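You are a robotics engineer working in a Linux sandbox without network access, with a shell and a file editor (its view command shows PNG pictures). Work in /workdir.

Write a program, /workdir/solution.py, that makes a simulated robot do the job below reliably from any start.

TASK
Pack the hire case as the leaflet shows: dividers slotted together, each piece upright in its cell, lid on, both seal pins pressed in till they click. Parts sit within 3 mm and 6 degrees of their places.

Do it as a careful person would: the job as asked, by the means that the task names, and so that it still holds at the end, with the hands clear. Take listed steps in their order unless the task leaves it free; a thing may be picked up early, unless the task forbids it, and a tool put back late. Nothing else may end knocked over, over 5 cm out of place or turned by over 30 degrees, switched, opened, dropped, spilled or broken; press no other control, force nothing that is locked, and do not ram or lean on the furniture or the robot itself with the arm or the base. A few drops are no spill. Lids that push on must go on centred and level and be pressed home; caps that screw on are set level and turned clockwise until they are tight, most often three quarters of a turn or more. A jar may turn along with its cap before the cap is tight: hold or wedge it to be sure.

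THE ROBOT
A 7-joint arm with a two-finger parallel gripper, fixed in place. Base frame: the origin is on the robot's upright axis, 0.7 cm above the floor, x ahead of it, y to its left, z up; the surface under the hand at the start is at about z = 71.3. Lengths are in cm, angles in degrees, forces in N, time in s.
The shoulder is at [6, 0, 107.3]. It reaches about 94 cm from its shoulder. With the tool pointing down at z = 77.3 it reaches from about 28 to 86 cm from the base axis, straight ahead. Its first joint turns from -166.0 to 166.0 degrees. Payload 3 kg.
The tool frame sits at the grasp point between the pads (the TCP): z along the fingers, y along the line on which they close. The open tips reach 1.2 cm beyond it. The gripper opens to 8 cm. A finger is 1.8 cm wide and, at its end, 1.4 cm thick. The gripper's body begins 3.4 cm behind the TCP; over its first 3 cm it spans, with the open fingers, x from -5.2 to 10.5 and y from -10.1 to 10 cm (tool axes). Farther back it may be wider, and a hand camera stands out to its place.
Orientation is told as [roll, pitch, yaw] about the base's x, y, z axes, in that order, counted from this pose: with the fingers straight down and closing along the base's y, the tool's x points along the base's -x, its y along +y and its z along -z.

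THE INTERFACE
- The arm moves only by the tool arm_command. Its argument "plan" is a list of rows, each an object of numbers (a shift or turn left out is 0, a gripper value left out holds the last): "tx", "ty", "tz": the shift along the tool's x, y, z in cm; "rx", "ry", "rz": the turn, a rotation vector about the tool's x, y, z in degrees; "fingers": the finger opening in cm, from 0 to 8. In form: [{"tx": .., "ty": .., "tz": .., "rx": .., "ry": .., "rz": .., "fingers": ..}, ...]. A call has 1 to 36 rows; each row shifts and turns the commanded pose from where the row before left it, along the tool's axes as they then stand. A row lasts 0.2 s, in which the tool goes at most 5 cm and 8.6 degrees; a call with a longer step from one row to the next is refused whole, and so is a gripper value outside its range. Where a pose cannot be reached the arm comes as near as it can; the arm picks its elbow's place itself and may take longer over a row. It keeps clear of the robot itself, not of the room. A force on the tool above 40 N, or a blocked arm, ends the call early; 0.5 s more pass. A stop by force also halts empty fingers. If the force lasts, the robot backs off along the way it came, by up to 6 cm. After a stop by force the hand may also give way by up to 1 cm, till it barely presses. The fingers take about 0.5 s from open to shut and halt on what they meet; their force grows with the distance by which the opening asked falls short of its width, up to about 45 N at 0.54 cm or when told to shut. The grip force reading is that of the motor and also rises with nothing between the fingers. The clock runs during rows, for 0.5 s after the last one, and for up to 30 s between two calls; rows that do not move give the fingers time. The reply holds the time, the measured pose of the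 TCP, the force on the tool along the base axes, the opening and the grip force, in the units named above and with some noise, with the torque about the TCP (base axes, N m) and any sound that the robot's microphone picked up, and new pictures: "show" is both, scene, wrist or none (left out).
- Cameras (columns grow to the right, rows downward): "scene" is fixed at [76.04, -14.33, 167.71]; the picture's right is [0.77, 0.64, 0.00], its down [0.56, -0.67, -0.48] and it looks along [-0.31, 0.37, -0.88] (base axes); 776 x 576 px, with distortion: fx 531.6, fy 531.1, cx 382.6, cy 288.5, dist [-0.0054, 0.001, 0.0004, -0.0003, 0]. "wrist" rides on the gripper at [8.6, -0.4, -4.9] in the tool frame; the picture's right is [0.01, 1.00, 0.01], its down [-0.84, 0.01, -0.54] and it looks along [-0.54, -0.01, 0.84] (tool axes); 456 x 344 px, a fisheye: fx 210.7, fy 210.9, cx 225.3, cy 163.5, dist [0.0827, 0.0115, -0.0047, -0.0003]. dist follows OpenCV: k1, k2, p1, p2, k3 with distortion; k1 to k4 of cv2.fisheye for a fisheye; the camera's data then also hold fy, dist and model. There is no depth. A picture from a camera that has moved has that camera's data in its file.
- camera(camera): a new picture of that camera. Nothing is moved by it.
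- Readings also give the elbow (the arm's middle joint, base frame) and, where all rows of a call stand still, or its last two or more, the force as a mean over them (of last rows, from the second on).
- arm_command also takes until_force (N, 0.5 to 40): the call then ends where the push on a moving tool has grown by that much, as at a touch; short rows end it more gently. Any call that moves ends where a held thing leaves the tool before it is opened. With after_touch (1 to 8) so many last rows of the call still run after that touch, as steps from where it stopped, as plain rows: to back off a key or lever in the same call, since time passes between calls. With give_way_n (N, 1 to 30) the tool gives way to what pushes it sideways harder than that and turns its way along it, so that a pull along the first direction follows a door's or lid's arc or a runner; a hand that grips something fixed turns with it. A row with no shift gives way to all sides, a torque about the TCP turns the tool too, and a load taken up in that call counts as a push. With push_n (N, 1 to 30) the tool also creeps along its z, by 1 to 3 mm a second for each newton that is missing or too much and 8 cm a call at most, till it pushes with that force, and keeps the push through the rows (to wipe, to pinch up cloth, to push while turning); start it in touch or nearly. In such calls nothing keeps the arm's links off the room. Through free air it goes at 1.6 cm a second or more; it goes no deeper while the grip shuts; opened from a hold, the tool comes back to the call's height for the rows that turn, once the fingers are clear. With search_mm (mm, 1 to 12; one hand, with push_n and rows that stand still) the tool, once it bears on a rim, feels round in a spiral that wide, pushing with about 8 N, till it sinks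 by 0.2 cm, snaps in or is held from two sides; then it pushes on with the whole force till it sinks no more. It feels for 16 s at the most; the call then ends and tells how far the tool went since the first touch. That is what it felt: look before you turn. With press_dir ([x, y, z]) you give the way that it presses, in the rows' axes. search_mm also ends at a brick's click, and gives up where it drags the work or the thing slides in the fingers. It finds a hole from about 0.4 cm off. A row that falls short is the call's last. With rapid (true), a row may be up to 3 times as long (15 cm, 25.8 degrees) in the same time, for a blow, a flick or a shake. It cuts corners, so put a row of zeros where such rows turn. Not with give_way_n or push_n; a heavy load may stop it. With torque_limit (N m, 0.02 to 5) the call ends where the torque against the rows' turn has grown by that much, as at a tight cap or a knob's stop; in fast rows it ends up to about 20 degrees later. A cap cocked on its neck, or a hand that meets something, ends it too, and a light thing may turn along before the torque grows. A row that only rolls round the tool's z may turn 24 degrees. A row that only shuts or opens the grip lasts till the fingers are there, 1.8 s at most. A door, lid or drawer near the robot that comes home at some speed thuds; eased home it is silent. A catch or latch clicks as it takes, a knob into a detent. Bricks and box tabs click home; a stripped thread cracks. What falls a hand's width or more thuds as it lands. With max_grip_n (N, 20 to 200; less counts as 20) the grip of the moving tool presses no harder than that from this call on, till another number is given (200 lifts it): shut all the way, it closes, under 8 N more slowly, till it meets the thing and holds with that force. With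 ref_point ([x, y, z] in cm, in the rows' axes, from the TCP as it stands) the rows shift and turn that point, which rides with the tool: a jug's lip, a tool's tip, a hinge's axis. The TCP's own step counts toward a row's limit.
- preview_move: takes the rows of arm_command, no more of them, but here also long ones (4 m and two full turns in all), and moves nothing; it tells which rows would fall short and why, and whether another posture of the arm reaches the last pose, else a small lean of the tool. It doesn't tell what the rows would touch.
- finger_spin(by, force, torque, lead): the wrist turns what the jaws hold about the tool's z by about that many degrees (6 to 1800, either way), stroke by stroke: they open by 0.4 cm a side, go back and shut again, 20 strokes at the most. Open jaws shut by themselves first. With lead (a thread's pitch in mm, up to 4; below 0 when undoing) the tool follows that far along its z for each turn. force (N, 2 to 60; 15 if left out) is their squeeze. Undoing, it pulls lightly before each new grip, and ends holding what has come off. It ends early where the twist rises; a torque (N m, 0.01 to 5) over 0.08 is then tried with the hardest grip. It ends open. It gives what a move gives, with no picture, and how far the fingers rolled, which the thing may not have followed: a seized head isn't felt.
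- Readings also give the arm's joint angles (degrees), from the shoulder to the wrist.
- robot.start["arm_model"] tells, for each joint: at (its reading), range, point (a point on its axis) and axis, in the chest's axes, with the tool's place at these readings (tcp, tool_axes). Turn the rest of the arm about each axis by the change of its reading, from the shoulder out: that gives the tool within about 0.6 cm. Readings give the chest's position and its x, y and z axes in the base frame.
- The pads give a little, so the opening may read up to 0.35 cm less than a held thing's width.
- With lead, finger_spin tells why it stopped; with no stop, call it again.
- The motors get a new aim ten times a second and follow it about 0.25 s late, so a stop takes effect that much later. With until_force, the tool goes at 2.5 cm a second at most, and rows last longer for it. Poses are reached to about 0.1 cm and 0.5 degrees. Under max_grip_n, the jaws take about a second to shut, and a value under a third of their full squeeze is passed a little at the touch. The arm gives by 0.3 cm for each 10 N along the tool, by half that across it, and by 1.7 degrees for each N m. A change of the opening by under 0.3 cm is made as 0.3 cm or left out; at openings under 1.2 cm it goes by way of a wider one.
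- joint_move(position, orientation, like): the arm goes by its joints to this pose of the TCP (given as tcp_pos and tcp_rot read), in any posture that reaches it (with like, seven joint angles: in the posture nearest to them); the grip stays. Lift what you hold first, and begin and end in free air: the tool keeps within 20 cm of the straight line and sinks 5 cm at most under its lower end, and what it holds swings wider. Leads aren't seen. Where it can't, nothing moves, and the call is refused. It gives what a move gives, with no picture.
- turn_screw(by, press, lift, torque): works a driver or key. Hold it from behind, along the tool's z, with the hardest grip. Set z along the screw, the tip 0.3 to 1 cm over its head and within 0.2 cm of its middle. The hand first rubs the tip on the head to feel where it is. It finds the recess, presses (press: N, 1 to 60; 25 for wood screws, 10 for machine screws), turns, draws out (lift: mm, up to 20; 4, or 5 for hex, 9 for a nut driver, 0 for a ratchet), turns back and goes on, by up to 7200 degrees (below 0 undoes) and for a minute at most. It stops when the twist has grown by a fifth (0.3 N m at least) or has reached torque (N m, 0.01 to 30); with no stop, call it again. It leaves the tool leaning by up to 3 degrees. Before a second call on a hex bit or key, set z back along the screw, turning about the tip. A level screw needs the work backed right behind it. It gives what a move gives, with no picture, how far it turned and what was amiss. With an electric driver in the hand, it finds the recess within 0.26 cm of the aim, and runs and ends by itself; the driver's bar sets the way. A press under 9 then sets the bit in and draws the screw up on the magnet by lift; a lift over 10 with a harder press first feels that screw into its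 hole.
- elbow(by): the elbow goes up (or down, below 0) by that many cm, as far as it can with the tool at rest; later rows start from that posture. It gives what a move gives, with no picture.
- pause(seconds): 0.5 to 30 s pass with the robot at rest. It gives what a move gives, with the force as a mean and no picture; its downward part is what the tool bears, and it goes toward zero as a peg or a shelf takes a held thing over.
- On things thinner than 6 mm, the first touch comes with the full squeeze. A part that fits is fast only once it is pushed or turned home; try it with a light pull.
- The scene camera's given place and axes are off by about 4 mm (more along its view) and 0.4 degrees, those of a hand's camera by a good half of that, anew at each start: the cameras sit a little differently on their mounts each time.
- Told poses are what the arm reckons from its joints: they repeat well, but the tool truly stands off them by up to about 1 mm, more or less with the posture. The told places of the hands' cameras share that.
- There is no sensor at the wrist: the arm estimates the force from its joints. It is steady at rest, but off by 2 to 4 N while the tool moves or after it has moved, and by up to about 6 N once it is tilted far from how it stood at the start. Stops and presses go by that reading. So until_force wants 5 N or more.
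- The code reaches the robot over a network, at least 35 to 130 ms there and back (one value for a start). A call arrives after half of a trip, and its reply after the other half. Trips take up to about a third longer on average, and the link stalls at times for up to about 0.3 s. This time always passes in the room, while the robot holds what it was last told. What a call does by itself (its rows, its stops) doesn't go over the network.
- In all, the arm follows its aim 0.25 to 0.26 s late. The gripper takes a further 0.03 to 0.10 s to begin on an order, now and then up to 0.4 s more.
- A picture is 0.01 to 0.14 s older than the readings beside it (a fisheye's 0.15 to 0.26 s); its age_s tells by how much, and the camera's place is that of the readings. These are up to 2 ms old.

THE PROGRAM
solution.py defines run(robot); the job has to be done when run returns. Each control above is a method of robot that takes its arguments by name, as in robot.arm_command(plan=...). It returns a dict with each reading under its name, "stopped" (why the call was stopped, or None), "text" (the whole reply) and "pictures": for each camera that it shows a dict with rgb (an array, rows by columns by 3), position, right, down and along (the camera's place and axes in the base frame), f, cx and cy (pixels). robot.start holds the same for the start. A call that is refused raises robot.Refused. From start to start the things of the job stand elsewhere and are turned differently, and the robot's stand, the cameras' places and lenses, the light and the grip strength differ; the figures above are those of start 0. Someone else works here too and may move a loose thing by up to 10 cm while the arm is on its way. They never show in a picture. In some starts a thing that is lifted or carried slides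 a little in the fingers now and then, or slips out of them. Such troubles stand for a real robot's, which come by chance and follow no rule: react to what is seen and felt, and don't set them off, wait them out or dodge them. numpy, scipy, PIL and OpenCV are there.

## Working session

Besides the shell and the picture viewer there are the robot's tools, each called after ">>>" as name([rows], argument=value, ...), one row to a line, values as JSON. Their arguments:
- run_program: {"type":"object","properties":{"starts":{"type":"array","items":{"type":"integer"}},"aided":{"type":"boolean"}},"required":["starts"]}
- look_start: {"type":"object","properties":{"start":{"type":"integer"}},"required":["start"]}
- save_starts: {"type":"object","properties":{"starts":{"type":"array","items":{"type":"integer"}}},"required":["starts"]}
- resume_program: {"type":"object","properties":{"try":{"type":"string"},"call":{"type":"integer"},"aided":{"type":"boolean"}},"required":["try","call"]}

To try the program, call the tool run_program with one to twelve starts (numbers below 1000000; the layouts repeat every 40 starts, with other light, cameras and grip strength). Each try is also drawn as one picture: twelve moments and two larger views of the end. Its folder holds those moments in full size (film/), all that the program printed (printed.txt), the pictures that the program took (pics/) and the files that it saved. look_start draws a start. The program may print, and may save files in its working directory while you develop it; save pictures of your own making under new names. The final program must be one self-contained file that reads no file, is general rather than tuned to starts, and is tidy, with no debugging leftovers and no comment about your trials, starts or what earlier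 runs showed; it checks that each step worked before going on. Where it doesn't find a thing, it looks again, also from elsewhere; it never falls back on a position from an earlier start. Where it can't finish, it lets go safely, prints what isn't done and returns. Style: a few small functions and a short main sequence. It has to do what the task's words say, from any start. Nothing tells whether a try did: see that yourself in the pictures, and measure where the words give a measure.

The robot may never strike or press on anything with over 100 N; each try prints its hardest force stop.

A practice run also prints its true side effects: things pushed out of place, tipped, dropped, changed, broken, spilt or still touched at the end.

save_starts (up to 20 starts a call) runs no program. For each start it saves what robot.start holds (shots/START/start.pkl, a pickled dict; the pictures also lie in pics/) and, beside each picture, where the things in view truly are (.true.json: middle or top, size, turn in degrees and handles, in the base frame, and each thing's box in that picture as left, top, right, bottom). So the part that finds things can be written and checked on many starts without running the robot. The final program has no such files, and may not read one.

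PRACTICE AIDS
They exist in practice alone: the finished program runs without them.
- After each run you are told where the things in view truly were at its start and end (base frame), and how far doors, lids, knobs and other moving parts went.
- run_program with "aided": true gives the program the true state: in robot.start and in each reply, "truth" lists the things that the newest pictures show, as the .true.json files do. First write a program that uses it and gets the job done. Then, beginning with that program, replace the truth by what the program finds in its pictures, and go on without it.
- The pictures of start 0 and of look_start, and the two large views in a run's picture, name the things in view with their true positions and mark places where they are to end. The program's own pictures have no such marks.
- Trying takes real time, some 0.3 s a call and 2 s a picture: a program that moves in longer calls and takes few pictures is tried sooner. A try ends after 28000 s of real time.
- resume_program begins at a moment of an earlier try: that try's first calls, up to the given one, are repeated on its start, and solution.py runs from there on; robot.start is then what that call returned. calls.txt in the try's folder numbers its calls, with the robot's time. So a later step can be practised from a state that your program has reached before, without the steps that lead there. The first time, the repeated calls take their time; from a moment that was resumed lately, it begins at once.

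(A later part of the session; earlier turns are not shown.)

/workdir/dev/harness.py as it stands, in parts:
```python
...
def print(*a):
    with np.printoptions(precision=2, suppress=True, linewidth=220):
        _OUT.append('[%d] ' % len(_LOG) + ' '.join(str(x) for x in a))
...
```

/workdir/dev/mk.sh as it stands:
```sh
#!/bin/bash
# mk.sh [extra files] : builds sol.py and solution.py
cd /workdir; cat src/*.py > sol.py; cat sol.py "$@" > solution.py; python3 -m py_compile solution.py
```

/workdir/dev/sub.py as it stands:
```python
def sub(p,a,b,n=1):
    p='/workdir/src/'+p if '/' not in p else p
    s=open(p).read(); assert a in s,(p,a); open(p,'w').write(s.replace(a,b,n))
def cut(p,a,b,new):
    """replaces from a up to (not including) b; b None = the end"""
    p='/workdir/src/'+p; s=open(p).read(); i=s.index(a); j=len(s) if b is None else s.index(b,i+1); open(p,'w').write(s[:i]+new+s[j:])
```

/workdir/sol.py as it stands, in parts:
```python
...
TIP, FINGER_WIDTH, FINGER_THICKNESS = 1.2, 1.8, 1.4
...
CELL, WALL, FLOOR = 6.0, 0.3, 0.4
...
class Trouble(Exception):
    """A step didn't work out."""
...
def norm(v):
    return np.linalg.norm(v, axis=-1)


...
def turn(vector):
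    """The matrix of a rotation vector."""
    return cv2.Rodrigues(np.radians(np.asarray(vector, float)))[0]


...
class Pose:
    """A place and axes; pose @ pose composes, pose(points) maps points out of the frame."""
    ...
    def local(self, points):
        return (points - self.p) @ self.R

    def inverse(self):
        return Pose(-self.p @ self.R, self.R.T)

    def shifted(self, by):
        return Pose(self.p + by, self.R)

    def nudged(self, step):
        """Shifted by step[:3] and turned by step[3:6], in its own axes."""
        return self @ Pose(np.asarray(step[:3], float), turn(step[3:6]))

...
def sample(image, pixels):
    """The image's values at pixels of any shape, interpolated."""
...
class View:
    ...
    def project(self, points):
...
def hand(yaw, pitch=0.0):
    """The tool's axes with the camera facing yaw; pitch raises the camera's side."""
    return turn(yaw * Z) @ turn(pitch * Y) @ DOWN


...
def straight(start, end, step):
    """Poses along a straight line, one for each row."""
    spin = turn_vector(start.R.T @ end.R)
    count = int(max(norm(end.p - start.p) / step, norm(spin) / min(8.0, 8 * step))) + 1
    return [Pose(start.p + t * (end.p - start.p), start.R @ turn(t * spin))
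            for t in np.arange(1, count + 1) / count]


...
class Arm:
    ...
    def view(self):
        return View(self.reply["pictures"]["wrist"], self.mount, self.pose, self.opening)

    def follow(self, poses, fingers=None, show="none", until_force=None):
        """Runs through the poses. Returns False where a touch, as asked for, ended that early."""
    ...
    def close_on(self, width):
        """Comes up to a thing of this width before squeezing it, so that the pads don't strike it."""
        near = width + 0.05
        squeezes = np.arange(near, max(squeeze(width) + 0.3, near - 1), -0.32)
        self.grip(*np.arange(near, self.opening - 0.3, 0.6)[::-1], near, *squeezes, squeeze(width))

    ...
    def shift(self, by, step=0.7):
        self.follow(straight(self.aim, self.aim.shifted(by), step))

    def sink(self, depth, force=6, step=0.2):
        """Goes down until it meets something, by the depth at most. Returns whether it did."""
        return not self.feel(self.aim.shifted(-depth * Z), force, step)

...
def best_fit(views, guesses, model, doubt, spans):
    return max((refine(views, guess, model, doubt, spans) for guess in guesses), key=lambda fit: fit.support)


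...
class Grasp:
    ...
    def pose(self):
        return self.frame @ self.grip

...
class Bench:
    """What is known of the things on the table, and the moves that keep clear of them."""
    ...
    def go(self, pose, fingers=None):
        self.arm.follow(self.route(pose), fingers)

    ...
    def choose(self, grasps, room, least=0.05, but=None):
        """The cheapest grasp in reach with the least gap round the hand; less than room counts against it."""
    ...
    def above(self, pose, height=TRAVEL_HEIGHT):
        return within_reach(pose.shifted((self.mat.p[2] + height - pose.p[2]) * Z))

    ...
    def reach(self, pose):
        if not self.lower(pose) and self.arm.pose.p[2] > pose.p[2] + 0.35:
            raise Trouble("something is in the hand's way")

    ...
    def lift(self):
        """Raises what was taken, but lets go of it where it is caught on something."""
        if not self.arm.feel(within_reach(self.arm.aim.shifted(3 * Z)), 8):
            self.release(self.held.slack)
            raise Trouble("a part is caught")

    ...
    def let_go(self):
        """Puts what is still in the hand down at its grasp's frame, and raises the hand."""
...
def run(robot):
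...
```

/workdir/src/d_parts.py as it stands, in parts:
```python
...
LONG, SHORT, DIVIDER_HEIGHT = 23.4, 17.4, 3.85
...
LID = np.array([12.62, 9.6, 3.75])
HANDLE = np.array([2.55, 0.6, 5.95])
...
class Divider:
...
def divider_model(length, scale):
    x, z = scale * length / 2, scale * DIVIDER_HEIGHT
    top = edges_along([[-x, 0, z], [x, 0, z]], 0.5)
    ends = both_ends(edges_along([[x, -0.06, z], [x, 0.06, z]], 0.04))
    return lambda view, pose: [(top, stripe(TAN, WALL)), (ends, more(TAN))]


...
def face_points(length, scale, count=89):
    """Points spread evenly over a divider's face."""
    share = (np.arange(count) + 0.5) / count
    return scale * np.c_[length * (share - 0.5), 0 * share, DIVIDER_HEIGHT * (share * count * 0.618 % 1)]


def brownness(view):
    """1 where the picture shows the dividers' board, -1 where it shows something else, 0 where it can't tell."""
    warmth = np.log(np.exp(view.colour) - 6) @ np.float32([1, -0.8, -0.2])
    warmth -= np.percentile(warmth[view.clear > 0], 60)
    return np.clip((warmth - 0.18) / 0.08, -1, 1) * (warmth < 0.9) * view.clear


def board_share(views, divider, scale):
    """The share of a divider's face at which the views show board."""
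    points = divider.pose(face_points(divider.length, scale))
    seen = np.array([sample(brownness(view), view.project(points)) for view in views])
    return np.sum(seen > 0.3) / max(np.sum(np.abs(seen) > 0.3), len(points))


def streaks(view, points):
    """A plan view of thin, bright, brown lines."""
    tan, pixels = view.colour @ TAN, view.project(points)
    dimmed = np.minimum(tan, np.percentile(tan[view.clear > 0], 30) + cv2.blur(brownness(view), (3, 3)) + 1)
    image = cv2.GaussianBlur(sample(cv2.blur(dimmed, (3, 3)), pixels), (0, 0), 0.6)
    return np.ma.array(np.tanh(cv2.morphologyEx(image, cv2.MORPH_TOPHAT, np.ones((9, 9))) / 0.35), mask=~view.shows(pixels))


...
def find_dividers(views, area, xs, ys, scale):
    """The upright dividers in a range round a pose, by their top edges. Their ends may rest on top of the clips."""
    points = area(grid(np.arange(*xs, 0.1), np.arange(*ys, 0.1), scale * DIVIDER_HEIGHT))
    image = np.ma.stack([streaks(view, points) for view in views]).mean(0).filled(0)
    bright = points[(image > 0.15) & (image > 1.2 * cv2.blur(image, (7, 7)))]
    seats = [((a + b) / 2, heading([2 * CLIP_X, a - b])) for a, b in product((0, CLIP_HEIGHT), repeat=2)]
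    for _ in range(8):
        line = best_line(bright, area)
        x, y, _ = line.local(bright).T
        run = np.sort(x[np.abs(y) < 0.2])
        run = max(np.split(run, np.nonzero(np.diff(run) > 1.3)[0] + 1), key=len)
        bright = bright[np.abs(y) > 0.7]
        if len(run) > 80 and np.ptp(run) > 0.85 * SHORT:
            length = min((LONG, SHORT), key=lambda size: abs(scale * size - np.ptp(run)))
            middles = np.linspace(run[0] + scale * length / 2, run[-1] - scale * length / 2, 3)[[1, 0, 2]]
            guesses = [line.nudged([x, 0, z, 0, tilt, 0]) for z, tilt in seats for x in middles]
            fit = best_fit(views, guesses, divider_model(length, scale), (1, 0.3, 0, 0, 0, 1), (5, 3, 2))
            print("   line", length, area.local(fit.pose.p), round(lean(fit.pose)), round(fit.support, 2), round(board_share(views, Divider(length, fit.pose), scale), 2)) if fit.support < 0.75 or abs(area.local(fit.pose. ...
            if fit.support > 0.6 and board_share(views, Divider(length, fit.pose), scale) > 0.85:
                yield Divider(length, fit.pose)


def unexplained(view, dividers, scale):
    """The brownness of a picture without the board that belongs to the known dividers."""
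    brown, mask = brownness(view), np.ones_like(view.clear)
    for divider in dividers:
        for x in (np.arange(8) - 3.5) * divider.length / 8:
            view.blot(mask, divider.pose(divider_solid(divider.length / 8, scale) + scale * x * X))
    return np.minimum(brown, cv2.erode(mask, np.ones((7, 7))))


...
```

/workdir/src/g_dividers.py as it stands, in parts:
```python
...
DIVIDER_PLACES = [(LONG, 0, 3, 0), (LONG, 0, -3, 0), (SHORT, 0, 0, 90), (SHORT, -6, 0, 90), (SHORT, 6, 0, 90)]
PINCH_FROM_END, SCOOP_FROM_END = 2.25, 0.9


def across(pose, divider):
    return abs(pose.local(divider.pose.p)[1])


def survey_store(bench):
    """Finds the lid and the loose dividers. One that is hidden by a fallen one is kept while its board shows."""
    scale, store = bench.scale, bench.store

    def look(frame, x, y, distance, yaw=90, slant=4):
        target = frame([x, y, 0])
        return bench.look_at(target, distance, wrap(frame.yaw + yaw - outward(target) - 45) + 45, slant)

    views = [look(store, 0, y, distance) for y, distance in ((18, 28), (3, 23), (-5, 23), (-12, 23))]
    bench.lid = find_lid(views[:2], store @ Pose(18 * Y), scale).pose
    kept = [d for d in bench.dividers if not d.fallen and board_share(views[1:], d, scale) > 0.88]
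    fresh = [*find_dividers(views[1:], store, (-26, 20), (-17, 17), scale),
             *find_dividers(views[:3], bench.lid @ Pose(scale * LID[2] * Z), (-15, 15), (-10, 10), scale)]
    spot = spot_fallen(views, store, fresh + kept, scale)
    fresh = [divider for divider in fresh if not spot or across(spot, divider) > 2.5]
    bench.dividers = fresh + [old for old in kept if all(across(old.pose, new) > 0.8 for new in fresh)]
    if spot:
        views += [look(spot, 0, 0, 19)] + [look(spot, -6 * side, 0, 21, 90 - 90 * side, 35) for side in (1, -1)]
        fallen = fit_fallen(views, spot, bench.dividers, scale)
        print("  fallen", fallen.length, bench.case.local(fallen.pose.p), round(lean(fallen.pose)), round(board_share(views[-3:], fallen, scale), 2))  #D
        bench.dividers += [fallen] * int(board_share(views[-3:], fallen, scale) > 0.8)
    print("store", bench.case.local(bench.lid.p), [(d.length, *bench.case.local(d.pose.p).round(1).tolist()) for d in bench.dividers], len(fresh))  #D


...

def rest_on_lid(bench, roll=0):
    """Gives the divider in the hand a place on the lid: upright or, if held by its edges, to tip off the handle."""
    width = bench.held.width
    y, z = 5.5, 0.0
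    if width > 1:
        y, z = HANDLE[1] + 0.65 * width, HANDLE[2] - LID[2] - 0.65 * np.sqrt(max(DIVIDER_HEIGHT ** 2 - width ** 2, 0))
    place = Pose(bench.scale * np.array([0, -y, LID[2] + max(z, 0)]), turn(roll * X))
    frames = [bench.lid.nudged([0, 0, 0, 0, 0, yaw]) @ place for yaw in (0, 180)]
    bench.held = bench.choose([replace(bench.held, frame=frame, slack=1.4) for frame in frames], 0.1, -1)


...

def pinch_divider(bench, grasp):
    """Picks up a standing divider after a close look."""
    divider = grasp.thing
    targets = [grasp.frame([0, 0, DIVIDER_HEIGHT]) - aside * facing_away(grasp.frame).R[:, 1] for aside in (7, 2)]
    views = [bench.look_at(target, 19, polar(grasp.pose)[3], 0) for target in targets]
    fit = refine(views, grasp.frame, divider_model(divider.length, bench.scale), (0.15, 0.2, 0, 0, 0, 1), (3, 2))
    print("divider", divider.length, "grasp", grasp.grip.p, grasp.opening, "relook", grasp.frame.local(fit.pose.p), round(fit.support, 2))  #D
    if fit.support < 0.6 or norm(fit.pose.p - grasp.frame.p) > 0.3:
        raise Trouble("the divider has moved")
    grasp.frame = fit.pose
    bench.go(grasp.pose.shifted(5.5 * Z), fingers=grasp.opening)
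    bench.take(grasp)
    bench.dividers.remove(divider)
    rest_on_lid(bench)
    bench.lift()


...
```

```bash
cd /workdir && cat dev/sub.py && grep -h -E "seen \[.*\] \[.*\]" runs/01[568]_*/out.txt runs/02*/out.txt | awk '{print $NF}' | sort -n | uniq -c | head -12; echo; grep -h -E "\] divider " runs/01[568]_*/out.txt runs/02*/out.txt | awk '{print $NF}' | sort -n | uniq -c | head -12
cat > /tmp/e.py <<'E'
exec(open('/workdir/dev/sub.py').read())
cut('d_parts.py','def board_share','def streaks','''def shows_board(views, divider, scale):
    """Whether the views show board all along a divider's face."""
    quarters = divider.pose(face_points(divider.length, scale, 144)).reshape(4, -1, 3)
    seen = np.hstack([sample(brownness(view), view.project(quarters)) for view in views])
    return np.all(np.sum(seen > 0.3, 1) > 0.76 * np.maximum(np.sum(np.abs(seen) > 0.3, 1), 36))


''')
cut('d_parts.py','        if len(run) > 80 and np.ptp','def unexplained','''        for length in (LONG, SHORT) * int(len(run) > 70 and np.ptp(run) > 0.7 * SHORT):
            middles = np.linspace(run[0] + scale * length / 2, run[-1] - scale * length / 2, 3)[[1, 0, 2]]
            guesses = [line.nudged([x, 0, z, 0, tilt, 0]) for z, tilt in seats for x in middles]
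            fit = best_fit(views, guesses, divider_model(length, scale), (1, 0.3, 0, 0, 0, 1), (5, 3, 2))
            if fit.support > 0.48 and shows_board(views, Divider(length, fit.pose), scale):
                yield Divider(length, fit.pose)
                break


''')
sub('g_dividers.py','board_share(views[1:], d, scale) > 0.88','shows_board(views[1:], d, scale)')
sub('g_dividers.py','''    bench.dividers = fresh + [old for old in kept if all(across(old.pose, new) > 0.8 for new in fresh)]
    if spot:
''','''    bench.dividers = fresh
    if spot:
        bench.dividers += [old for old in kept if all(across(old.pose, new) > 1.3 for new in fresh)]
''')
sub('g_dividers.py','round(board_share(views[-3:], fallen, scale), 2))','shows_board(views[-3:], fallen, scale))')
sub('g_dividers.py','int(board_share(views[-3:], fallen, scale) > 0.8)','int(shows_board(views[-3:], replace(fallen, length=0.8 * fallen.length), scale))')
sub('g_dividers.py','''    fresh = [divider for divider in fresh if not spot or across(spot, divider) > 2.5]
    bench.dividers = fresh
''','''    bench.dividers = [divider for divider in fresh if not spot or across(spot, divider) > 2.5]
''')
sub('g_dividers.py','> 1.3 for new in fresh)]','> 1.3 for new in bench.dividers)]')
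cut('g_dividers.py','def rest_on_lid','def pinch_divider','''def rest_on_lid(bench, place):
    """Gives the divider in the hand a place on the lid, with either end of the lid as the x axis."""
    frames = [bench.lid.nudged([0, 0, 0, 0, 0, yaw]) @ place for yaw in (0, 180)]
    bench.held = bench.choose([replace(bench.held, frame=frame, slack=1.4) for frame in frames], 0.1, -1)


def tip_off_handle(bench, side):
    """Stands up a divider that lies on the lid's handle: nudges its lower edge off and closes it up to the handle."""
    arm, scale = bench.arm, bench.scale
    astride = min((bench.lid @ Pose((scale * LID[2] + TIP + 0.5) * Z, hand(yaw)) for yaw in (0, 180)), key=strain)
    bench.go(astride.shifted(5 * Z), fingers=6.5)
    bench.reach(astride)
    if arm.sink(1.0):
        arm.shift(0.25 * Z)
    arm.grip(*np.linspace(6, scale * DIVIDER_HEIGHT + 0.3, 5))
    arm.shift(1.1 * side, 0.15)
    arm.shift(-0.85 * side, 0.15)
    arm.grip(*np.linspace(3.8, 2 * HANDLE[1] + WALL + 0.15, 7))
    print("    tipped", arm.opening, arm.reply["ft_force"])  #D
    arm.grip(2.1, 2.6)
    arm.shift(5 * Z)


def raise_divider(bench, grasp):
    """Stands a fallen divider on the lid. The fingers close towards its lower edge, which rights it if it is steep."""
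    arm, divider, scale = bench.arm, grasp.thing, bench.scale
    bench.go(bench.above(grasp.pose, 12), fingers=grasp.opening)
    bench.reach(grasp.pose)
    if grasp.width > 2.7 and arm.sink(0.8 * (grasp.width - 2.7)):
        arm.shift(0.15 * Z)
    for opening in np.r_[np.arange(grasp.width, 0.8, -0.6), 0.5]:
        arm.grip(opening)
        print("    scoop", opening, arm.opening, arm.reply["ft_force"])  #D
        if arm.opening > opening + 0.2:
            break
        arm.shift(-0.3 * grasp.frame.R[:, 1] * (opening > 0.8))
    by_edges, up = arm.opening > 1, divider.pose.R[:, 2] @ grasp.frame.R
    width = arm.opening + 0.3 if by_edges else WALL
    arm.close_on(width)
    grip = grasp.frame.inverse() @ arm.pose
    bench.held = replace(grasp, grip=Pose(grip.p * [1, 0, 1], grasp.grip.R), width=width)
    bench.dividers.remove(divider)
    if by_edges:
        rest_on_lid(bench, Pose(scale * (HANDLE[2] + WALL / 2 - up[2] * DIVIDER_HEIGHT / 2) * Z))
    else:
        rest_on_lid(bench, Pose(scale * PARKING, turn(-25 * (up[2] < 0) * X)))       # upside down, it is to fall flat
    bench.lift()
    side = -np.sign(up[1]) * bench.held.frame.R[:, 1]
    bench.let_go()
    if by_edges:
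        tip_off_handle(bench, side)


''')
sub('g_dividers.py','    rest_on_lid(bench)\n','    rest_on_lid(bench, Pose(bench.scale * PARKING))\n')
sub('g_dividers.py','PINCH_FROM_END, SCOOP_FROM_END = 2.25, 0.9\n','PINCH_FROM_END, SCOOP_FROM_END = 2.25, 0.9\nPARKING = np.array([0, -5.5, LID[2]])       # where a divider is stood on the lid\n')
E
python3 /tmp/e.py
```

```text
def sub(p,a,b,n=1):
    p='/workdir/src/'+p if '/' not in p else p
    s=open(p).read(); assert a in s,(p,a); open(p,'w').write(s.replace(a,b,n))
def cut(p,a,b,new):
    """replaces from a up to (not including) b; b None = the end"""
    p='/workdir/src/'+p; s=open(p).read(); i=s.index(a); j=len(s) if b is None else s.index(b,i+1); open(p,'w').write(s[:i]+new+s[j:])
      2 0.07
      6 0.09
      5 0.1
      3 0.11
      8 0.12
      7 0.13
      3 0.14
      9 0.15
      6 0.16
      3 0.17
      1 0.18
      2 0.19

      1 0.57
      1 0.6
      1 0.74
      1 0.85
      1 0.86
      2 0.92
      5 0.93
      9 0.94
      7 0.95
     20 0.96
     13 0.97
      3 0.98
```

```bash
cd /workdir && grep -h -E "seen \[.*\] \[.*\]" runs/01[568]_*/out.txt runs/02*/out.txt | awk '$NF>0.25 && $NF<0.9{print $NF}' | sort -n | tr '\n' ' '
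cat > /tmp/e.py <<'E'
exec(open('/workdir/dev/sub.py').read())
sub('g_dividers.py','''    grip = grasp.frame.inverse() @ arm.pose
    bench.held = replace(grasp, grip=Pose(grip.p * [1, 0, 1], grasp.grip.R), width=width)
    bench.dividers.remove(divider)
    if by_edges:
        rest_on_lid(bench, Pose(scale * (HANDLE[2] + WALL / 2 - up[2] * DIVIDER_HEIGHT / 2) * Z))
''','''    frame = Pose(divider.pose(scale * DIVIDER_HEIGHT / 2 * Z), grasp.frame.R) if by_edges else grasp.frame
    bench.held = replace(grasp, frame=frame, grip=Pose(frame.local(arm.pose.p) * [1, 0, 1], grasp.grip.R), width=width)
    bench.dividers.remove(divider)
    if by_edges:
        rest_on_lid(bench, Pose(scale * (HANDLE[2] + WALL) * Z))
''')
sub('g_dividers.py','if fit.support < 0.6 or norm(fit.pose.p - grasp.frame.p) > 0.3','if fit.support < 0.45 or norm(fit.pose.p - grasp.frame.p) > 0.3')
E
python3 /tmp/e.py
cat > dev/inj_div.py <<'E'

# ---- dev: only dividers, with many drops
_lift = Bench.lift; _count = [0]
def lift(bench):
    _lift(bench); arm = bench.arm
    if not hasattr(bench, "rng"):
        bench.rng = np.random.default_rng(int(abs(arm.robot.start["tcp_pos"][0]) * 1000) + SEED)
    rng = bench.rng
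    if not bench.held.thing.fallen and _count[0] < 3 and rng.random() < (0.5 if bench.held.thing.pose.p[2] < bench.mat.p[2] + 3 else 0.15):
        _count[0] += 1; h = rng.uniform(2, 8)
        arm.follow(straight(arm.aim, arm.aim.shifted((h - 3) * Z).nudged([0, rng.normal() * .2, 0, rng.normal() * 2, rng.normal() * 2, rng.normal() * 1]), 1))
        arm.grip(4)
        bench.held = None; print("DROP", h)
        raise Trouble("dropped")
Bench.lift = lift
def pack_cups(bench): raise Trouble("END OF TEST")
SEED = 0
E
dev/mk.sh dev/inj_div.py dev/harness.py; python3 -c "import sol"
```

```text
(no output)
```

>>> run_program(starts=[13,7,17,2], aided=true)

```text
start 13: the program ran to its end; ended at 389 s after 167 calls; force stops 0; side effects: none; picture: runs/022_start13/film.png
truly, at the start (base frame, cm): long divider middle [12.5, 67.1, 73.5], turned 140.0 degrees; long divider middle [14.1, 69.1, 73.5], turned 140.0 degrees; short divider middle [7.5, 61.3, 73.5], turned 140.0 degrees; short divider middle [9.2, 63.2, 73.5], turned 140.0 degrees; short divider middle [10.8, 65.2, 73.5], turned 140.0 degrees; shot glass middle [60.4, 21.7, 74.6], turned -47.0 degrees; shot glass middle [32.5, 35.8, 74.3], turned 94.0 degrees; shot glass middle [45.9, 72.7, 74.3], turned -108.0 degrees; shot glass middle [54.4, 30.2, 74.6], turned 50.0 degrees; votive glass middle [68.1, 21.2, 73.9], turned -135.0 degrees; votive glass middle [76.2, 46.8, 74.2], turned 5.0 degrees; votive glass middle [66.2, 40.4, 74.5], turned 158.0 degrees; votive glass middle [58.4, 62.0, 74.2], turned 41.0 degrees; sauce pot middle [41.6, 32.0, 74.4], turned -6.0 degrees; sauce pot middle [62.1, 14.5, 73.8], turned 134.0 degrees; sauce pot middle [65.3, 56.2, 74.1],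 turned 90.0 degrees
truly, at the end (base frame, cm): long divider middle [40.8, 54.4, 73.9], turned 140.0 degrees; long divider middle [44.5, 58.9, 73.9], turned 140.0 degrees; short divider middle [42.7, 56.7, 73.9], turned 50.0 degrees; short divider middle [38.2, 60.4, 73.9], turned 50.0 degrees; short divider middle [47.1, 53.0, 73.9], turned 50.0 degrees; shot glass middle [60.4, 21.7, 74.6], turned -47.0 degrees; shot glass middle [32.5, 35.8, 74.3], turned 94.0 degrees; shot glass middle [45.8, 72.7, 74.3], turned -108.0 degrees; shot glass middle [54.4, 30.2, 74.6], turned 50.0 degrees; votive glass middle [68.1, 21.2, 73.9], turned -135.0 degrees; votive glass middle [76.2, 46.8, 74.2], turned 5.0 degrees; votive glass middle [66.2, 40.4, 74.5], turned 158.0 degrees; votive glass middle [58.4, 62.0, 74.2], turned 41.0 degrees; sauce pot middle [41.6, 32.0, 74.4], turned -6.0 degrees; sauce pot middle [62.1, 14.5, 73.8], turned 134.0 degrees; sauce pot middle [65.3, 56.2, 74.1], turned 90.0 degrees
cpu 22 calls 168 pics 66

start 7: the program ran to its end; ended at 777 s after 311 calls; force stops 0; side effects: none; picture: runs/022_start7/film.png
truly, at the start (base frame, cm): long divider middle [21.1, 47.0, 73.7], turned 131.0 degrees; long divider middle [24.5, 47.5, 73.7], turned 138.0 degrees; short divider middle [14.5, 42.6, 73.7], turned 131.0 degrees; short divider middle [17.2, 43.6, 73.7], turned 131.0 degrees; short divider middle [17.8, 46.3, 73.7], turned 135.0 degrees; shot glass middle [58.9, -9.1, 74.8], turned 27.0 degrees; shot glass middle [39.0, 14.4, 74.8], turned -95.0 degrees; shot glass middle [63.7, 17.3, 74.8], turned -55.0 degrees; shot glass middle [73.6, 27.5, 74.5], turned -119.0 degrees; votive glass middle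 [69.5, 4.0, 74.7], turned -163.0 degrees; votive glass middle [82.8, 9.4, 74.7], turned -173.0 degrees; votive glass middle [50.1, 5.1, 74.7], turned -59.0 degrees; votive glass middle [76.9, 5.5, 74.7], turned -146.0 degrees; sauce pot middle [59.0, 6.7, 74.6], turned 38.0 degrees; sauce pot middle [71.3, -5.6, 74.3], turned 39.0 degrees; sauce pot middle [73.5, 16.2, 74.6], turned -69.0 degrees
truly, at the end (base frame, cm): long divider middle [52.4, 34.0, 74.1], turned 131.0 degrees; long divider middle [47.8, 30.1, 74.1], turned 131.0 degrees; short divider middle [12.8, 41.2, 72.3], turned 131.0 degrees; short divider middle [50.1, 32.1, 74.1], turned 41.0 degrees; short divider middle [46.2, 36.6, 74.1], turned 41.0 degrees; shot glass middle [58.9, -9.1, 74.8], turned 27.0 degrees; shot glass middle [39.0, 14.4, 74.8], turned -95.0 degrees; shot glass middle [63.7, 17.3, 74.8], turned -55.0 degrees; shot glass middle [73.6, 27.5, 74.5], turned -119.0 degrees; votive glass middle [69.5, 4.0, 74.7], turned -163.0 degrees; votive glass middle [82.8, 9.4, 74.7], turned -173.0 degrees; votive glass middle [50.1, 5.1, 74.7], turned -59.0 degrees; votive glass middle [76.9, 5.5, 74.7], turned -146.0 degrees; sauce pot middle [59.0, 6.7, 74.6], turned 38.0 degrees; sauce pot middle [71.3, -5.6, 74.3], turned 39.0 degrees; sauce pot middle [73.5, 16.2, 74.6], turned -69.0 degrees
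cpu 41 calls 312 pics 138

start 17: the program ran to its end; ended at 419 s after 167 calls; force stops 0; side effects: none; picture: runs/022_start17/film.png
truly, at the start (base frame, cm): long divider middle [27.9, 56.6, 75.4], turned 132.0 degrees; long divider middle [29.9, 59.8, 75.4], turned -49.0 degrees; short divider middle [21.9, 52.8, 75.4], turned 131.0 degrees; short divider middle [23.9, 54.6, 75.4], turned 131.0 degrees; short divider middle [25.9, 56.3, 75.4], turned 131.0 degrees; shot glass middle [84.9, 21.3, 76.5], turned -55.0 degrees; shot glass middle [66.5, 11.5, 76.5], turned 28.0 degrees; shot glass middle [77.0, 41.3, 76.3], turned -70.0 degrees; shot glass middle [77.8, 34.7, 76.5], turned -56.0 degrees; votive glass middle [66.1, 21.9, 76.4], turned 31.0 degrees; votive glass middle [73.7, 19.3, 76.4], turned -27.0 degrees; votive glass middle [49.6, 20.8, 76.4], turned -30.0 degrees; votive glass middle [59.5, 17.9, 76.4], turned -145.0 degrees; sauce pot middle [68.1, -4.5, 76.0], turned -137.0 degrees; sauce pot middle [71.0, 2.8, 76.3], turned -58.0 degrees; sauce pot middle [76.7, 7.1, 76.3], turned 136.0 degrees
truly, at the end (base frame, cm): long divider middle [54.9, 40.4, 75.8], turned 131.0 degrees; long divider middle [59.6, 44.4, 75.8], turned -49.0 degrees; short divider middle [23.1, 53.8, 76.4], turned 131.0 degrees; short divider middle [24.0, 54.6, 75.4], turned 131.0 degrees; short divider middle [28.4, 58.4, 75.0], turned 131.0 degrees; shot glass middle [84.9, 21.3, 76.5], turned -55.0 degrees; shot glass middle [66.5, 11.5, 76.5], turned 28.0 degrees; shot glass middle [77.0, 41.3, 76.3], turned -70.0 degrees; shot glass middle [77.8, 34.7, 76.5], turned -56.0 degrees; votive glass middle [66.1, 21.9,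 76.4], turned 31.0 degrees; votive glass middle [73.7, 19.3, 76.4], turned -27.0 degrees; votive glass middle [49.6, 20.8, 76.4], turned -30.0 degrees; votive glass middle [59.5, 17.9, 76.4], turned -145.0 degrees; sauce pot middle [67.9, -4.6, 76.0], turned -137.0 degrees; sauce pot middle [71.0, 2.8, 76.3], turned -58.0 degrees; sauce pot middle [76.7, 7.1, 76.3], turned 136.0 degrees
cpu 27 calls 168 pics 91

start 2: the program ran to its end; ended at 1500 s after 655 calls; force stops 0; side effects: hc pin1 on the floor; picture: runs/022_start2/film.png
truly, at the start (base frame, cm): long divider middle [17.8, 44.6, 74.3], turned 130.0 degrees; long divider middle [19.8, 46.3, 74.3], turned 130.0 degrees; short divider middle [13.6, 38.6, 74.3], turned 133.0 degrees; short divider middle [13.9, 41.3, 74.3], turned 130.0 degrees; short divider middle [15.8, 43.0, 74.3], turned 130.0 degrees; shot glass middle [44.8, 7.0, 75.3], turned -14.0 degrees; shot glass middle [59.5, 35.4, 75.0], turned -49.0 degrees; shot glass middle [67.1, 26.5, 75.0], turned -80.0 degrees; shot glass middle [69.3, 2.4, 75.3], turned 77.0 degrees; votive glass middle [45.6, -5.7, 75.0], turned -16.0 degrees; votive glass middle [61.6, 16.2, 75.2], turned -75.0 degrees; votive glass middle [37.6, 7.3, 75.2], turned -137.0 degrees; votive glass middle [76.3, -2.7, 74.7], turned 136.0 degrees; sauce pot middle [58.1, -16.2, 74.6], turned 156.0 degrees; sauce pot middle [61.0, 0.0, 75.1], turned 82.0 degrees; sauce pot middle [80.1, 10.8, 74.9], turned -31.0 degrees
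truly, at the end (base frame, cm): long divider middle [46.8, 30.6, 74.7], turned 132.0 degrees; long divider middle [28.7, 56.7, 76.3], turned 106.0 degrees; short divider middle [41.0, 61.7, 73.7], turned 112.0 degrees; short divider middle [12.0, 39.8, 74.3], turned 132.0 degrees; short divider middle [13.9, 41.5, 74.3], turned 132.0 degrees; shot glass middle [44.1, 6.5, 75.3], turned -12.0 degrees; shot glass middle [58.1, 35.0, 74.8], turned -53.0 degrees; shot glass middle [65.9, 26.3, 74.8], turned -89.0 degrees; shot glass middle [68.7, 2.8, 75.3], turned 79.0 degrees; votive glass middle [45.2, -6.2, 75.0], turned -15.0 degrees; votive glass middle [60.5, 16.2, 75.2], turned -74.0 degrees; votive glass middle [36.9, 6.6, 75.2], turned -135.0 degrees; votive glass middle [76.3, -2.7, 74.7], turned 136.0 degrees; sauce pot middle [58.1, -16.2, 74.6], turned 156.0 degrees; sauce pot middle [60.5, 0.1, 75.1], turned 84.0 degrees; sauce pot middle [79.7, 11.3, 74.8], turned -40.0 degrees
cpu 61 calls 656 pics 164
```

```bash
cd /workdir && cat > dev/g.sh <<'E'
#!/bin/bash
# divider log, short
grep -v -E "\]   seen|\]    line|\] case|\] floor|stray score|scoop|\]   down" /workdir/runs/$1/out.txt | sed -e 's/17\.4, /S /g; s/23\.4, /L /g; s/, 0\.0)/)/g; s/, / /g; s/  */ /g' | cut -c1-${2:-150}
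E
chmod +x dev/g.sh; for k in 13 7 17; do echo == $k; dev/g.sh 022_start$k | sed -n '/DROP/,$p' | head -42; done
```

```text
== 13
[109] DROP 2.0485472068395008
[109] TROUBLE dropped
[116] store [-29.55 3.34 -0.19] [(S -29.9 -14.0) (S -29.9 -16.4 0.7)] 2
[119] divider 17.4 grasp [-0.53 0. 3.15] 1.0 relook [ 0.15 -0.04 0. ] 0.96
[142] store [-29.52 3.35 -0.17] [(S -29.9 -14.0)] 1
[145] divider 17.4 grasp [0. 0. 3.15] 1.6 relook [ 0.07 -0.02 0. ] 1.0
[164] Stopped because END OF TEST. Not done: pieces lid seal pins.
cpu 22 calls 168 pics 66
== 7
[57] DROP 2.895481977437025
[57] TROUBLE dropped
[64] store [-30.78 3.37 -0.09] [(L -29.0 -9.2 0.6) (S -30.7 -17.0) (S -32.3 -14.8) (S -31.7 -19.7)] 4
[67] divider 23.4 grasp [-1.76 0. 3.29] 1.6 relook [ 0.03 -0.09 0. ] 0.91
[75] DROP 5.599145023057877
[75] TROUBLE dropped
[85] fallen 23.4 [-28.89 -9.39 0.74] 33 True
[85] store [-30.77 3.32 -0.05] [(S -30.7 -17.0) (S -32.3 -14.8) (S -31.7 -19.7) (L -28.9 -9.4 0.7)] 3
[86] plan True [13.31 1.05 1.5 ] 2.35 1.4 2.4
[91] shoved 3.5999999999999943 [-0.06 -0.32 3.35] [0.8 -0.6 -1.1]
[100] fallen 23.4 [-25.11 -9.53 0.95] 46 True
[100] store [-30.76 3.33 -0.07] [(S -30.7 -17.0) (S -32.3 -14.8) (S -31.7 -19.6) (L -25.1 -9.5 0.9)] 3
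[101] plan True [10.31 1.39 1.5 ] 3.0 1.4 -0.6
[129] store [-30.76 3.36 -0.07] [(S -32.3 -14.9) (S -30.7 -17.0) (S -31.7 -19.7) (L -31.1 -2.1 3.7)] 4
[132] divider 23.4 grasp [-1.76 0. 3.29] 1.6 relook [ 0.01 0.12 -0. ] 0.9
[151] track [-0.17 -0.02 0. ] -0.05 0.79
[155] store [-30.5 3.25 -0.13] [(S -30.4 -17.2) (S -32.0 -15.0) (S -31.4 -19.8)] 3
[158] divider 17.4 grasp [0. 0. 3.29] 1.0 relook [ 0.01 -0.04 0. ] 1.0
[166] DROP 2.4482673376775246
[166] TROUBLE dropped
[177] fallen 17.4 [-31.34 -20.17 1.24] 119 True
[177] store [-30.46 3.24 -0.1 ] [(S -31.9 -15.0) (S -30.3 -17.2) (S -31.3 -20.2 1.2)] 2
[180] divider 17.4 grasp [6.53 0. 3.29] 1.0 relook [ 0. -0.04 0. ] 1.0
[207] fallen 17.4 [-31.34 -20.2 1.28] 120 True
[207] store [-30.47 3.26 -0.08] [(S -32.0 -14.9) (S -31.3 -20.2 1.3)] 1
[210] divider 17.4 grasp [0. 0. 3.29] 1.6 relook [ 0.04 -0.05 0. ] 1.0
[237] fallen 17.4 [-31.38 -20.25 1.29] 122 True
[237] store [-30.53 3.26 -0.1 ] [(S -31.4 -20.2 1.3)] 0
[238] plan True [-0.08 1.65 1.5 ] 3.47 1.4 -7.8
[241] TROUBLE something is in the hand's way
[252] fallen 17.4 [-31.31 -20.26 1.3 ] 122 True
[252] store [-30.48 3.22 -0.05] [(S -31.3 -20.3 1.3)] 0
[253] plan True [0.98 1.65 1.5 ] 3.46 1.4 -6.9
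[256] TROUBLE something is in the hand's way
[259] unwound [27.4 -22.3 10.5 142.2 4.5 59.9 -3.8]
[269] fallen 17.4 [-31.37 -20.21 1.28] 121 True
[269] store [-30.48 3.29 -0.08] [(S -31.4 -20.2 1.3)] 0
[270] plan True [-1.28 1.66 1.5 ] 3.47 1.4 -6.6
[273] TROUBLE something is in the hand's way
[284] fallen 17.4 [-31.34 -20.24 1.32] 122 True
[284] store [-30.49 3.25 -0.06] [(S -31.3 -20.2 1.3)] 0
[285] plan True [2.18 1.65 1.5 ] 3.46 1.4 -5.7
== 17
[31] DROP 3.50129273353003
[31] TROUBLE dropped
[38] store [-29.18 2.61 -0.22] [(L -31.0 -9.5) (L -29.8 -13.2) (S -31.0 -14.7) (S -31.0 -20.0) (S -31.0 -S 0.0)] 5
[41] divider 23.4 grasp [1.6 0. 3.33] 1.0 relook [-0.02 0.02 0. ] 0.93
[64] store [-29.21 2.65 -0.13] [(L -29.8 -13.2) (S -31.0 -14.7) (S -31.0 -20.0) (S -31.0 -17.3)] 4
[67] divider 23.4 grasp [9.4 0. 3.33] 1.6 relook [-0.02 -0.02 0. ] 0.95
[90] store [-29.26 2.61 -0.23] [(S -31.0 -14.8) (S -31.0 -20.1) (S -31.0 -S 0.0)] 3
[93] divider 17.4 grasp [0. 0. 3.33] 1.0 relook [-0.05 -0.01 0. ] 1.0
[101] DROP 6.972204838454852
[101] TROUBLE dropped
[111] fallen 17.4 [-30.85 -19.87 1.19] 40 True
[111] store [-29.17 2.64 -0.19] [(S -31.0 -14.7) (S -30.9 -S 0.0) (S -30.8 -19.9 1.2)] 1
[114] divider 17.4 grasp [0. 0. 3.33] 1.0 relook [-0.05 -0.01 0. ] 1.0
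[122] DROP 5.160566951248309
[122] TROUBLE dropped
[132] fallen 17.4 [-31.05 -12.93 2.66] 130 True
[132] store [-29.26 2.62 -0.22] [(S -31.0 -S 0.0) (S -31.0 -12.9 2.7)] 0
[135] divider 17.4 grasp [0. 0. 3.33] 1.6 relook [0.22 0.19 0. ] 0.32
[135] TROUBLE the divider has moved
[145] fallen 17.4 [-31.03 -12.92 2.64] 130 True
[145] store [-29.22 2.63 -0.2 ] [(S -31.0 -S 0.0) (S -31.0 -12.9 2.6)] 0
[148] divider 17.4 grasp [-1.24 0. 3.33] 1.6 relook [0.21 0.19 0. ] 0.37
[148] TROUBLE the divider has moved
[158] fallen 17.4 [-31.03 -12.93 2.64] 130 True
[158] store [-29.21 2.63 -0.21] [(S -31.0 -S 0.0) (S -31.0 -12.9 2.6)] 0
[161] divider 17.4 grasp [1.24 0. 3.33] 1.6 relook [0.2 0.16 0. ] 0.41
[161] TROUBLE the divider has moved
[164] Stopped because the divider has moved. Not done: dividers pieces lid seal pins.
cpu 27 calls 168 pics 91
```

```bash
cd /workdir && dev/g.sh 022_start2 | head -70
```

```text
[20] store [-32.93 3.86 -0.11] [(L -30.1 -11.6) (L -30.1 -9.1) (S -30.1 -14.2) (S -30.1 -16.8) (S -28.1 -18.7)] 5
[23] divider 23.4 grasp [-1.53 0. 3.21] 1.0 relook [ 0.03 -0. 0. ] 0.95
[31] DROP 2.6659469268738567
[31] TROUBLE dropped
[41] fallen 23.4 [-29.94 -10.18 1.18] 71 True
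[41] store [-32.89 3.92 -0.13] [(L -30.0 -11.6) (S -30.0 -14.2) (S -28.1 -18.7) (S -30.0 -16.8) (L -29.9 -10.2 1.2)] 4
[44] divider 23.4 grasp [1.53 0. 3.21] 1.0 relook [-0.01 0. 0. ] 0.95
[70] fallen 23.4 [-29.78 -10.04 1.8 ] 107 True
[70] store [-32.93 3.91 -0.14] [(S -30.1 -14.2) (S -30.1 -16.8) (S -28.1 -18.7) (L -29.8 -10.0 1.8)] 3
[71] plan True [10.38 1.82 0.39] 3.73 1.4 -0.3
[87] TROUBLE the hand has no room
[96] track [-0.59 -0.2 0. ] -0.2 0.22
[98] track again [-0.58 -1.46 0. ] 1.9 0.97
[105] fallen 23.4 [-28.9 -3.89 0.15] 72 True
[105] store [-30.59 9.18 -0.12] [(S -30.1 -16.8) (S -30.1 -14.2) (L -28.9 -3.9 0.2)] 2
[106] plan True [-9.18 1.81 1.5 ] 3.71 1.4 -1.5
[131] tipped 1.66 [-2.2 0.2 0.2]
[140] fallen 23.4 [-28.79 -3.14 0.15] 92 True
[140] store [-30.57 9.25 -0.11] [(S -30.1 -16.8) (S -30.1 -14.2) (L -28.8 -3.1 0.1)] 2
[141] plan True [-8.88 1.9 1.37] 3.82 1.4 -1.8
[168] tipped 1.64 [-0.5 0.7 -0.6]
[177] fallen 17.4 [-28.03 -18.08 -0.04] 43 True
[177] store [-30.51 9.46 -0.1 ] [(S -30.1 -16.8) (S -30.1 -14.2) (S -28.0 -18.1 -0.0)] 2
[178] plan True [-8.61 1.3 1.5 ] 2.83 1.4 0.9
[183] shoved 2.099999999999993 [-1.46 0.43 3.31] [0.1 0.1 -0.6]
[192] fallen 17.4 [-26.94 -18.06 0.09] 46 True
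[192] store [-30.51 9.48 -0.11] [(S -30.1 -16.8) (S -30.1 -14.2) (S -26.9 -18.1 0.1)] 2
[193] plan True [-7.71 1.38 1.5 ] 2.96 1.4 -0.0
[224] fallen 23.4 [-28.88 13.84 3.7 ] 87 True
[224] store [-30.5 9.48 -0.08] [(S -30.1 -16.8) (S -30.1 -14.2) (L -28.9 13.8 3.7)] 3
[225] plan True [3.78 1.9 1.5 ] 3.82 1.4 -6.9
[250] tipped 2.27 [-0.3 0.3 -0.8]
[259] fallen 23.4 [-28.94 14.09 4.36] 94 True
[259] store [-30.5 9.36 -0.08] [(S -30.1 -16.8) (S -30.1 -14.2) (L -28.9 14.1 4.4)] 2
[260] plan True [-4.08 1.9 1.23] 3.82 1.4 -6.6
[280] TROUBLE the hand has no room
[292] fallen 23.4 [-28.41 16.18 4.21] 96 True
[292] store [-30.48 9.42 -0.11] [(S -30.1 -16.8) (S -30.1 -14.2) (L -28.4 16.2 4.2)] 2
[293] plan True [3.48 1.89 1.11] 3.82 1.4 -7.2
[313] TROUBLE the hand has no room
[325] fallen 23.4 [-27.66 17.69 4.14] 96 True
[325] store [-30.49 9.5 -0.06] [(S -30.1 -16.8) (S -30.1 -14.2) (L -27.7 17.7 4.1)] 2
[326] plan True [0.18 1.89 1.1 ] 3.82 1.4 -10.5
[346] TROUBLE the hand has no room
[353] unwound [27.6 -22.7 10.8 141.6 4.8 60.7 -3.8]
[360] fallen 23.4 [-27.29 18.67 3.83] 92 True
[360] store [-30.49 9.63 -0.06] [(S -30.0 -16.8) (S -30.0 -14.2) (L -27.3 18.7 3.8)] 2
[361] plan True [-0.18 1.9 1.39] 3.82 1.4 -10.5
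[388] tipped 1.66 [0.7 1.5 -0.8]
[397] fallen 23.4 [-30.64 8.61 3.93] 92 True
[397] store [-30.34 9.83 -0.14] [(S -30.0 -16.8) (S -30.1 -14.2) (L -30.6 8.6 3.9)] 2
[398] plan True [-4.08 1.9 1.38] 3.82 1.4 -6.6
[425] tipped 1.68 [1.4 1.8 -0.7]
[434] fallen 23.4 [-30.01 11.36 3.81] 93 True
[434] store [-30.31 10. -0.08] [(S -30.1 -16.8) (S -30.1 -14.2) (L -30.0 11.4 3.8)] 2
[435] plan True [4.08 1.9 1.27] 3.82 1.4 -6.6
[462] tipped 1.68 [1.0 0.2 -0.3]
[471] fallen 23.4 [-31.16 8.18 3.9 ] 92 True
[471] store [-30.4 9.7 -0.14] [(S -30.1 -16.8) (S -30.1 -14.2) (L -31.2 8.2 3.9)] 2
[472] plan True [4.08 1.9 1.39] 3.82 1.4 -6.6
[499] tipped 1.51 [-1.1 1.4 0.6]
[508] fallen 23.4 [-27.77 14.16 3.93] 92 True
[508] store [-30.36 9.91 -0.09] [(S -30.1 -16.8) (S -30.1 -14.2) (L -27.8 14.2 3.9)] 2
[509] plan True [4.98 1.9 1.35] 3.82 1.4 -5.7
[536] tipped 1.6 [-0.3 1.1 -0.4]
[545] fallen 23.4 [-30.23 11.44 3.81] 91 True
[545] store [-30.3 10.07 -0.08] [(S -30.1 -16.8) (S -30.1 -14.2) (L -30.2 11.4 3.8)] 2
[546] plan True [-4.68 1.9 1.41] 3.81 1.4 -6.0
[573] tipped 1.66 [1.3 1.6 0.1]
[582] fallen 23.4 [-31.05 8.11 4.04] 93 True
```

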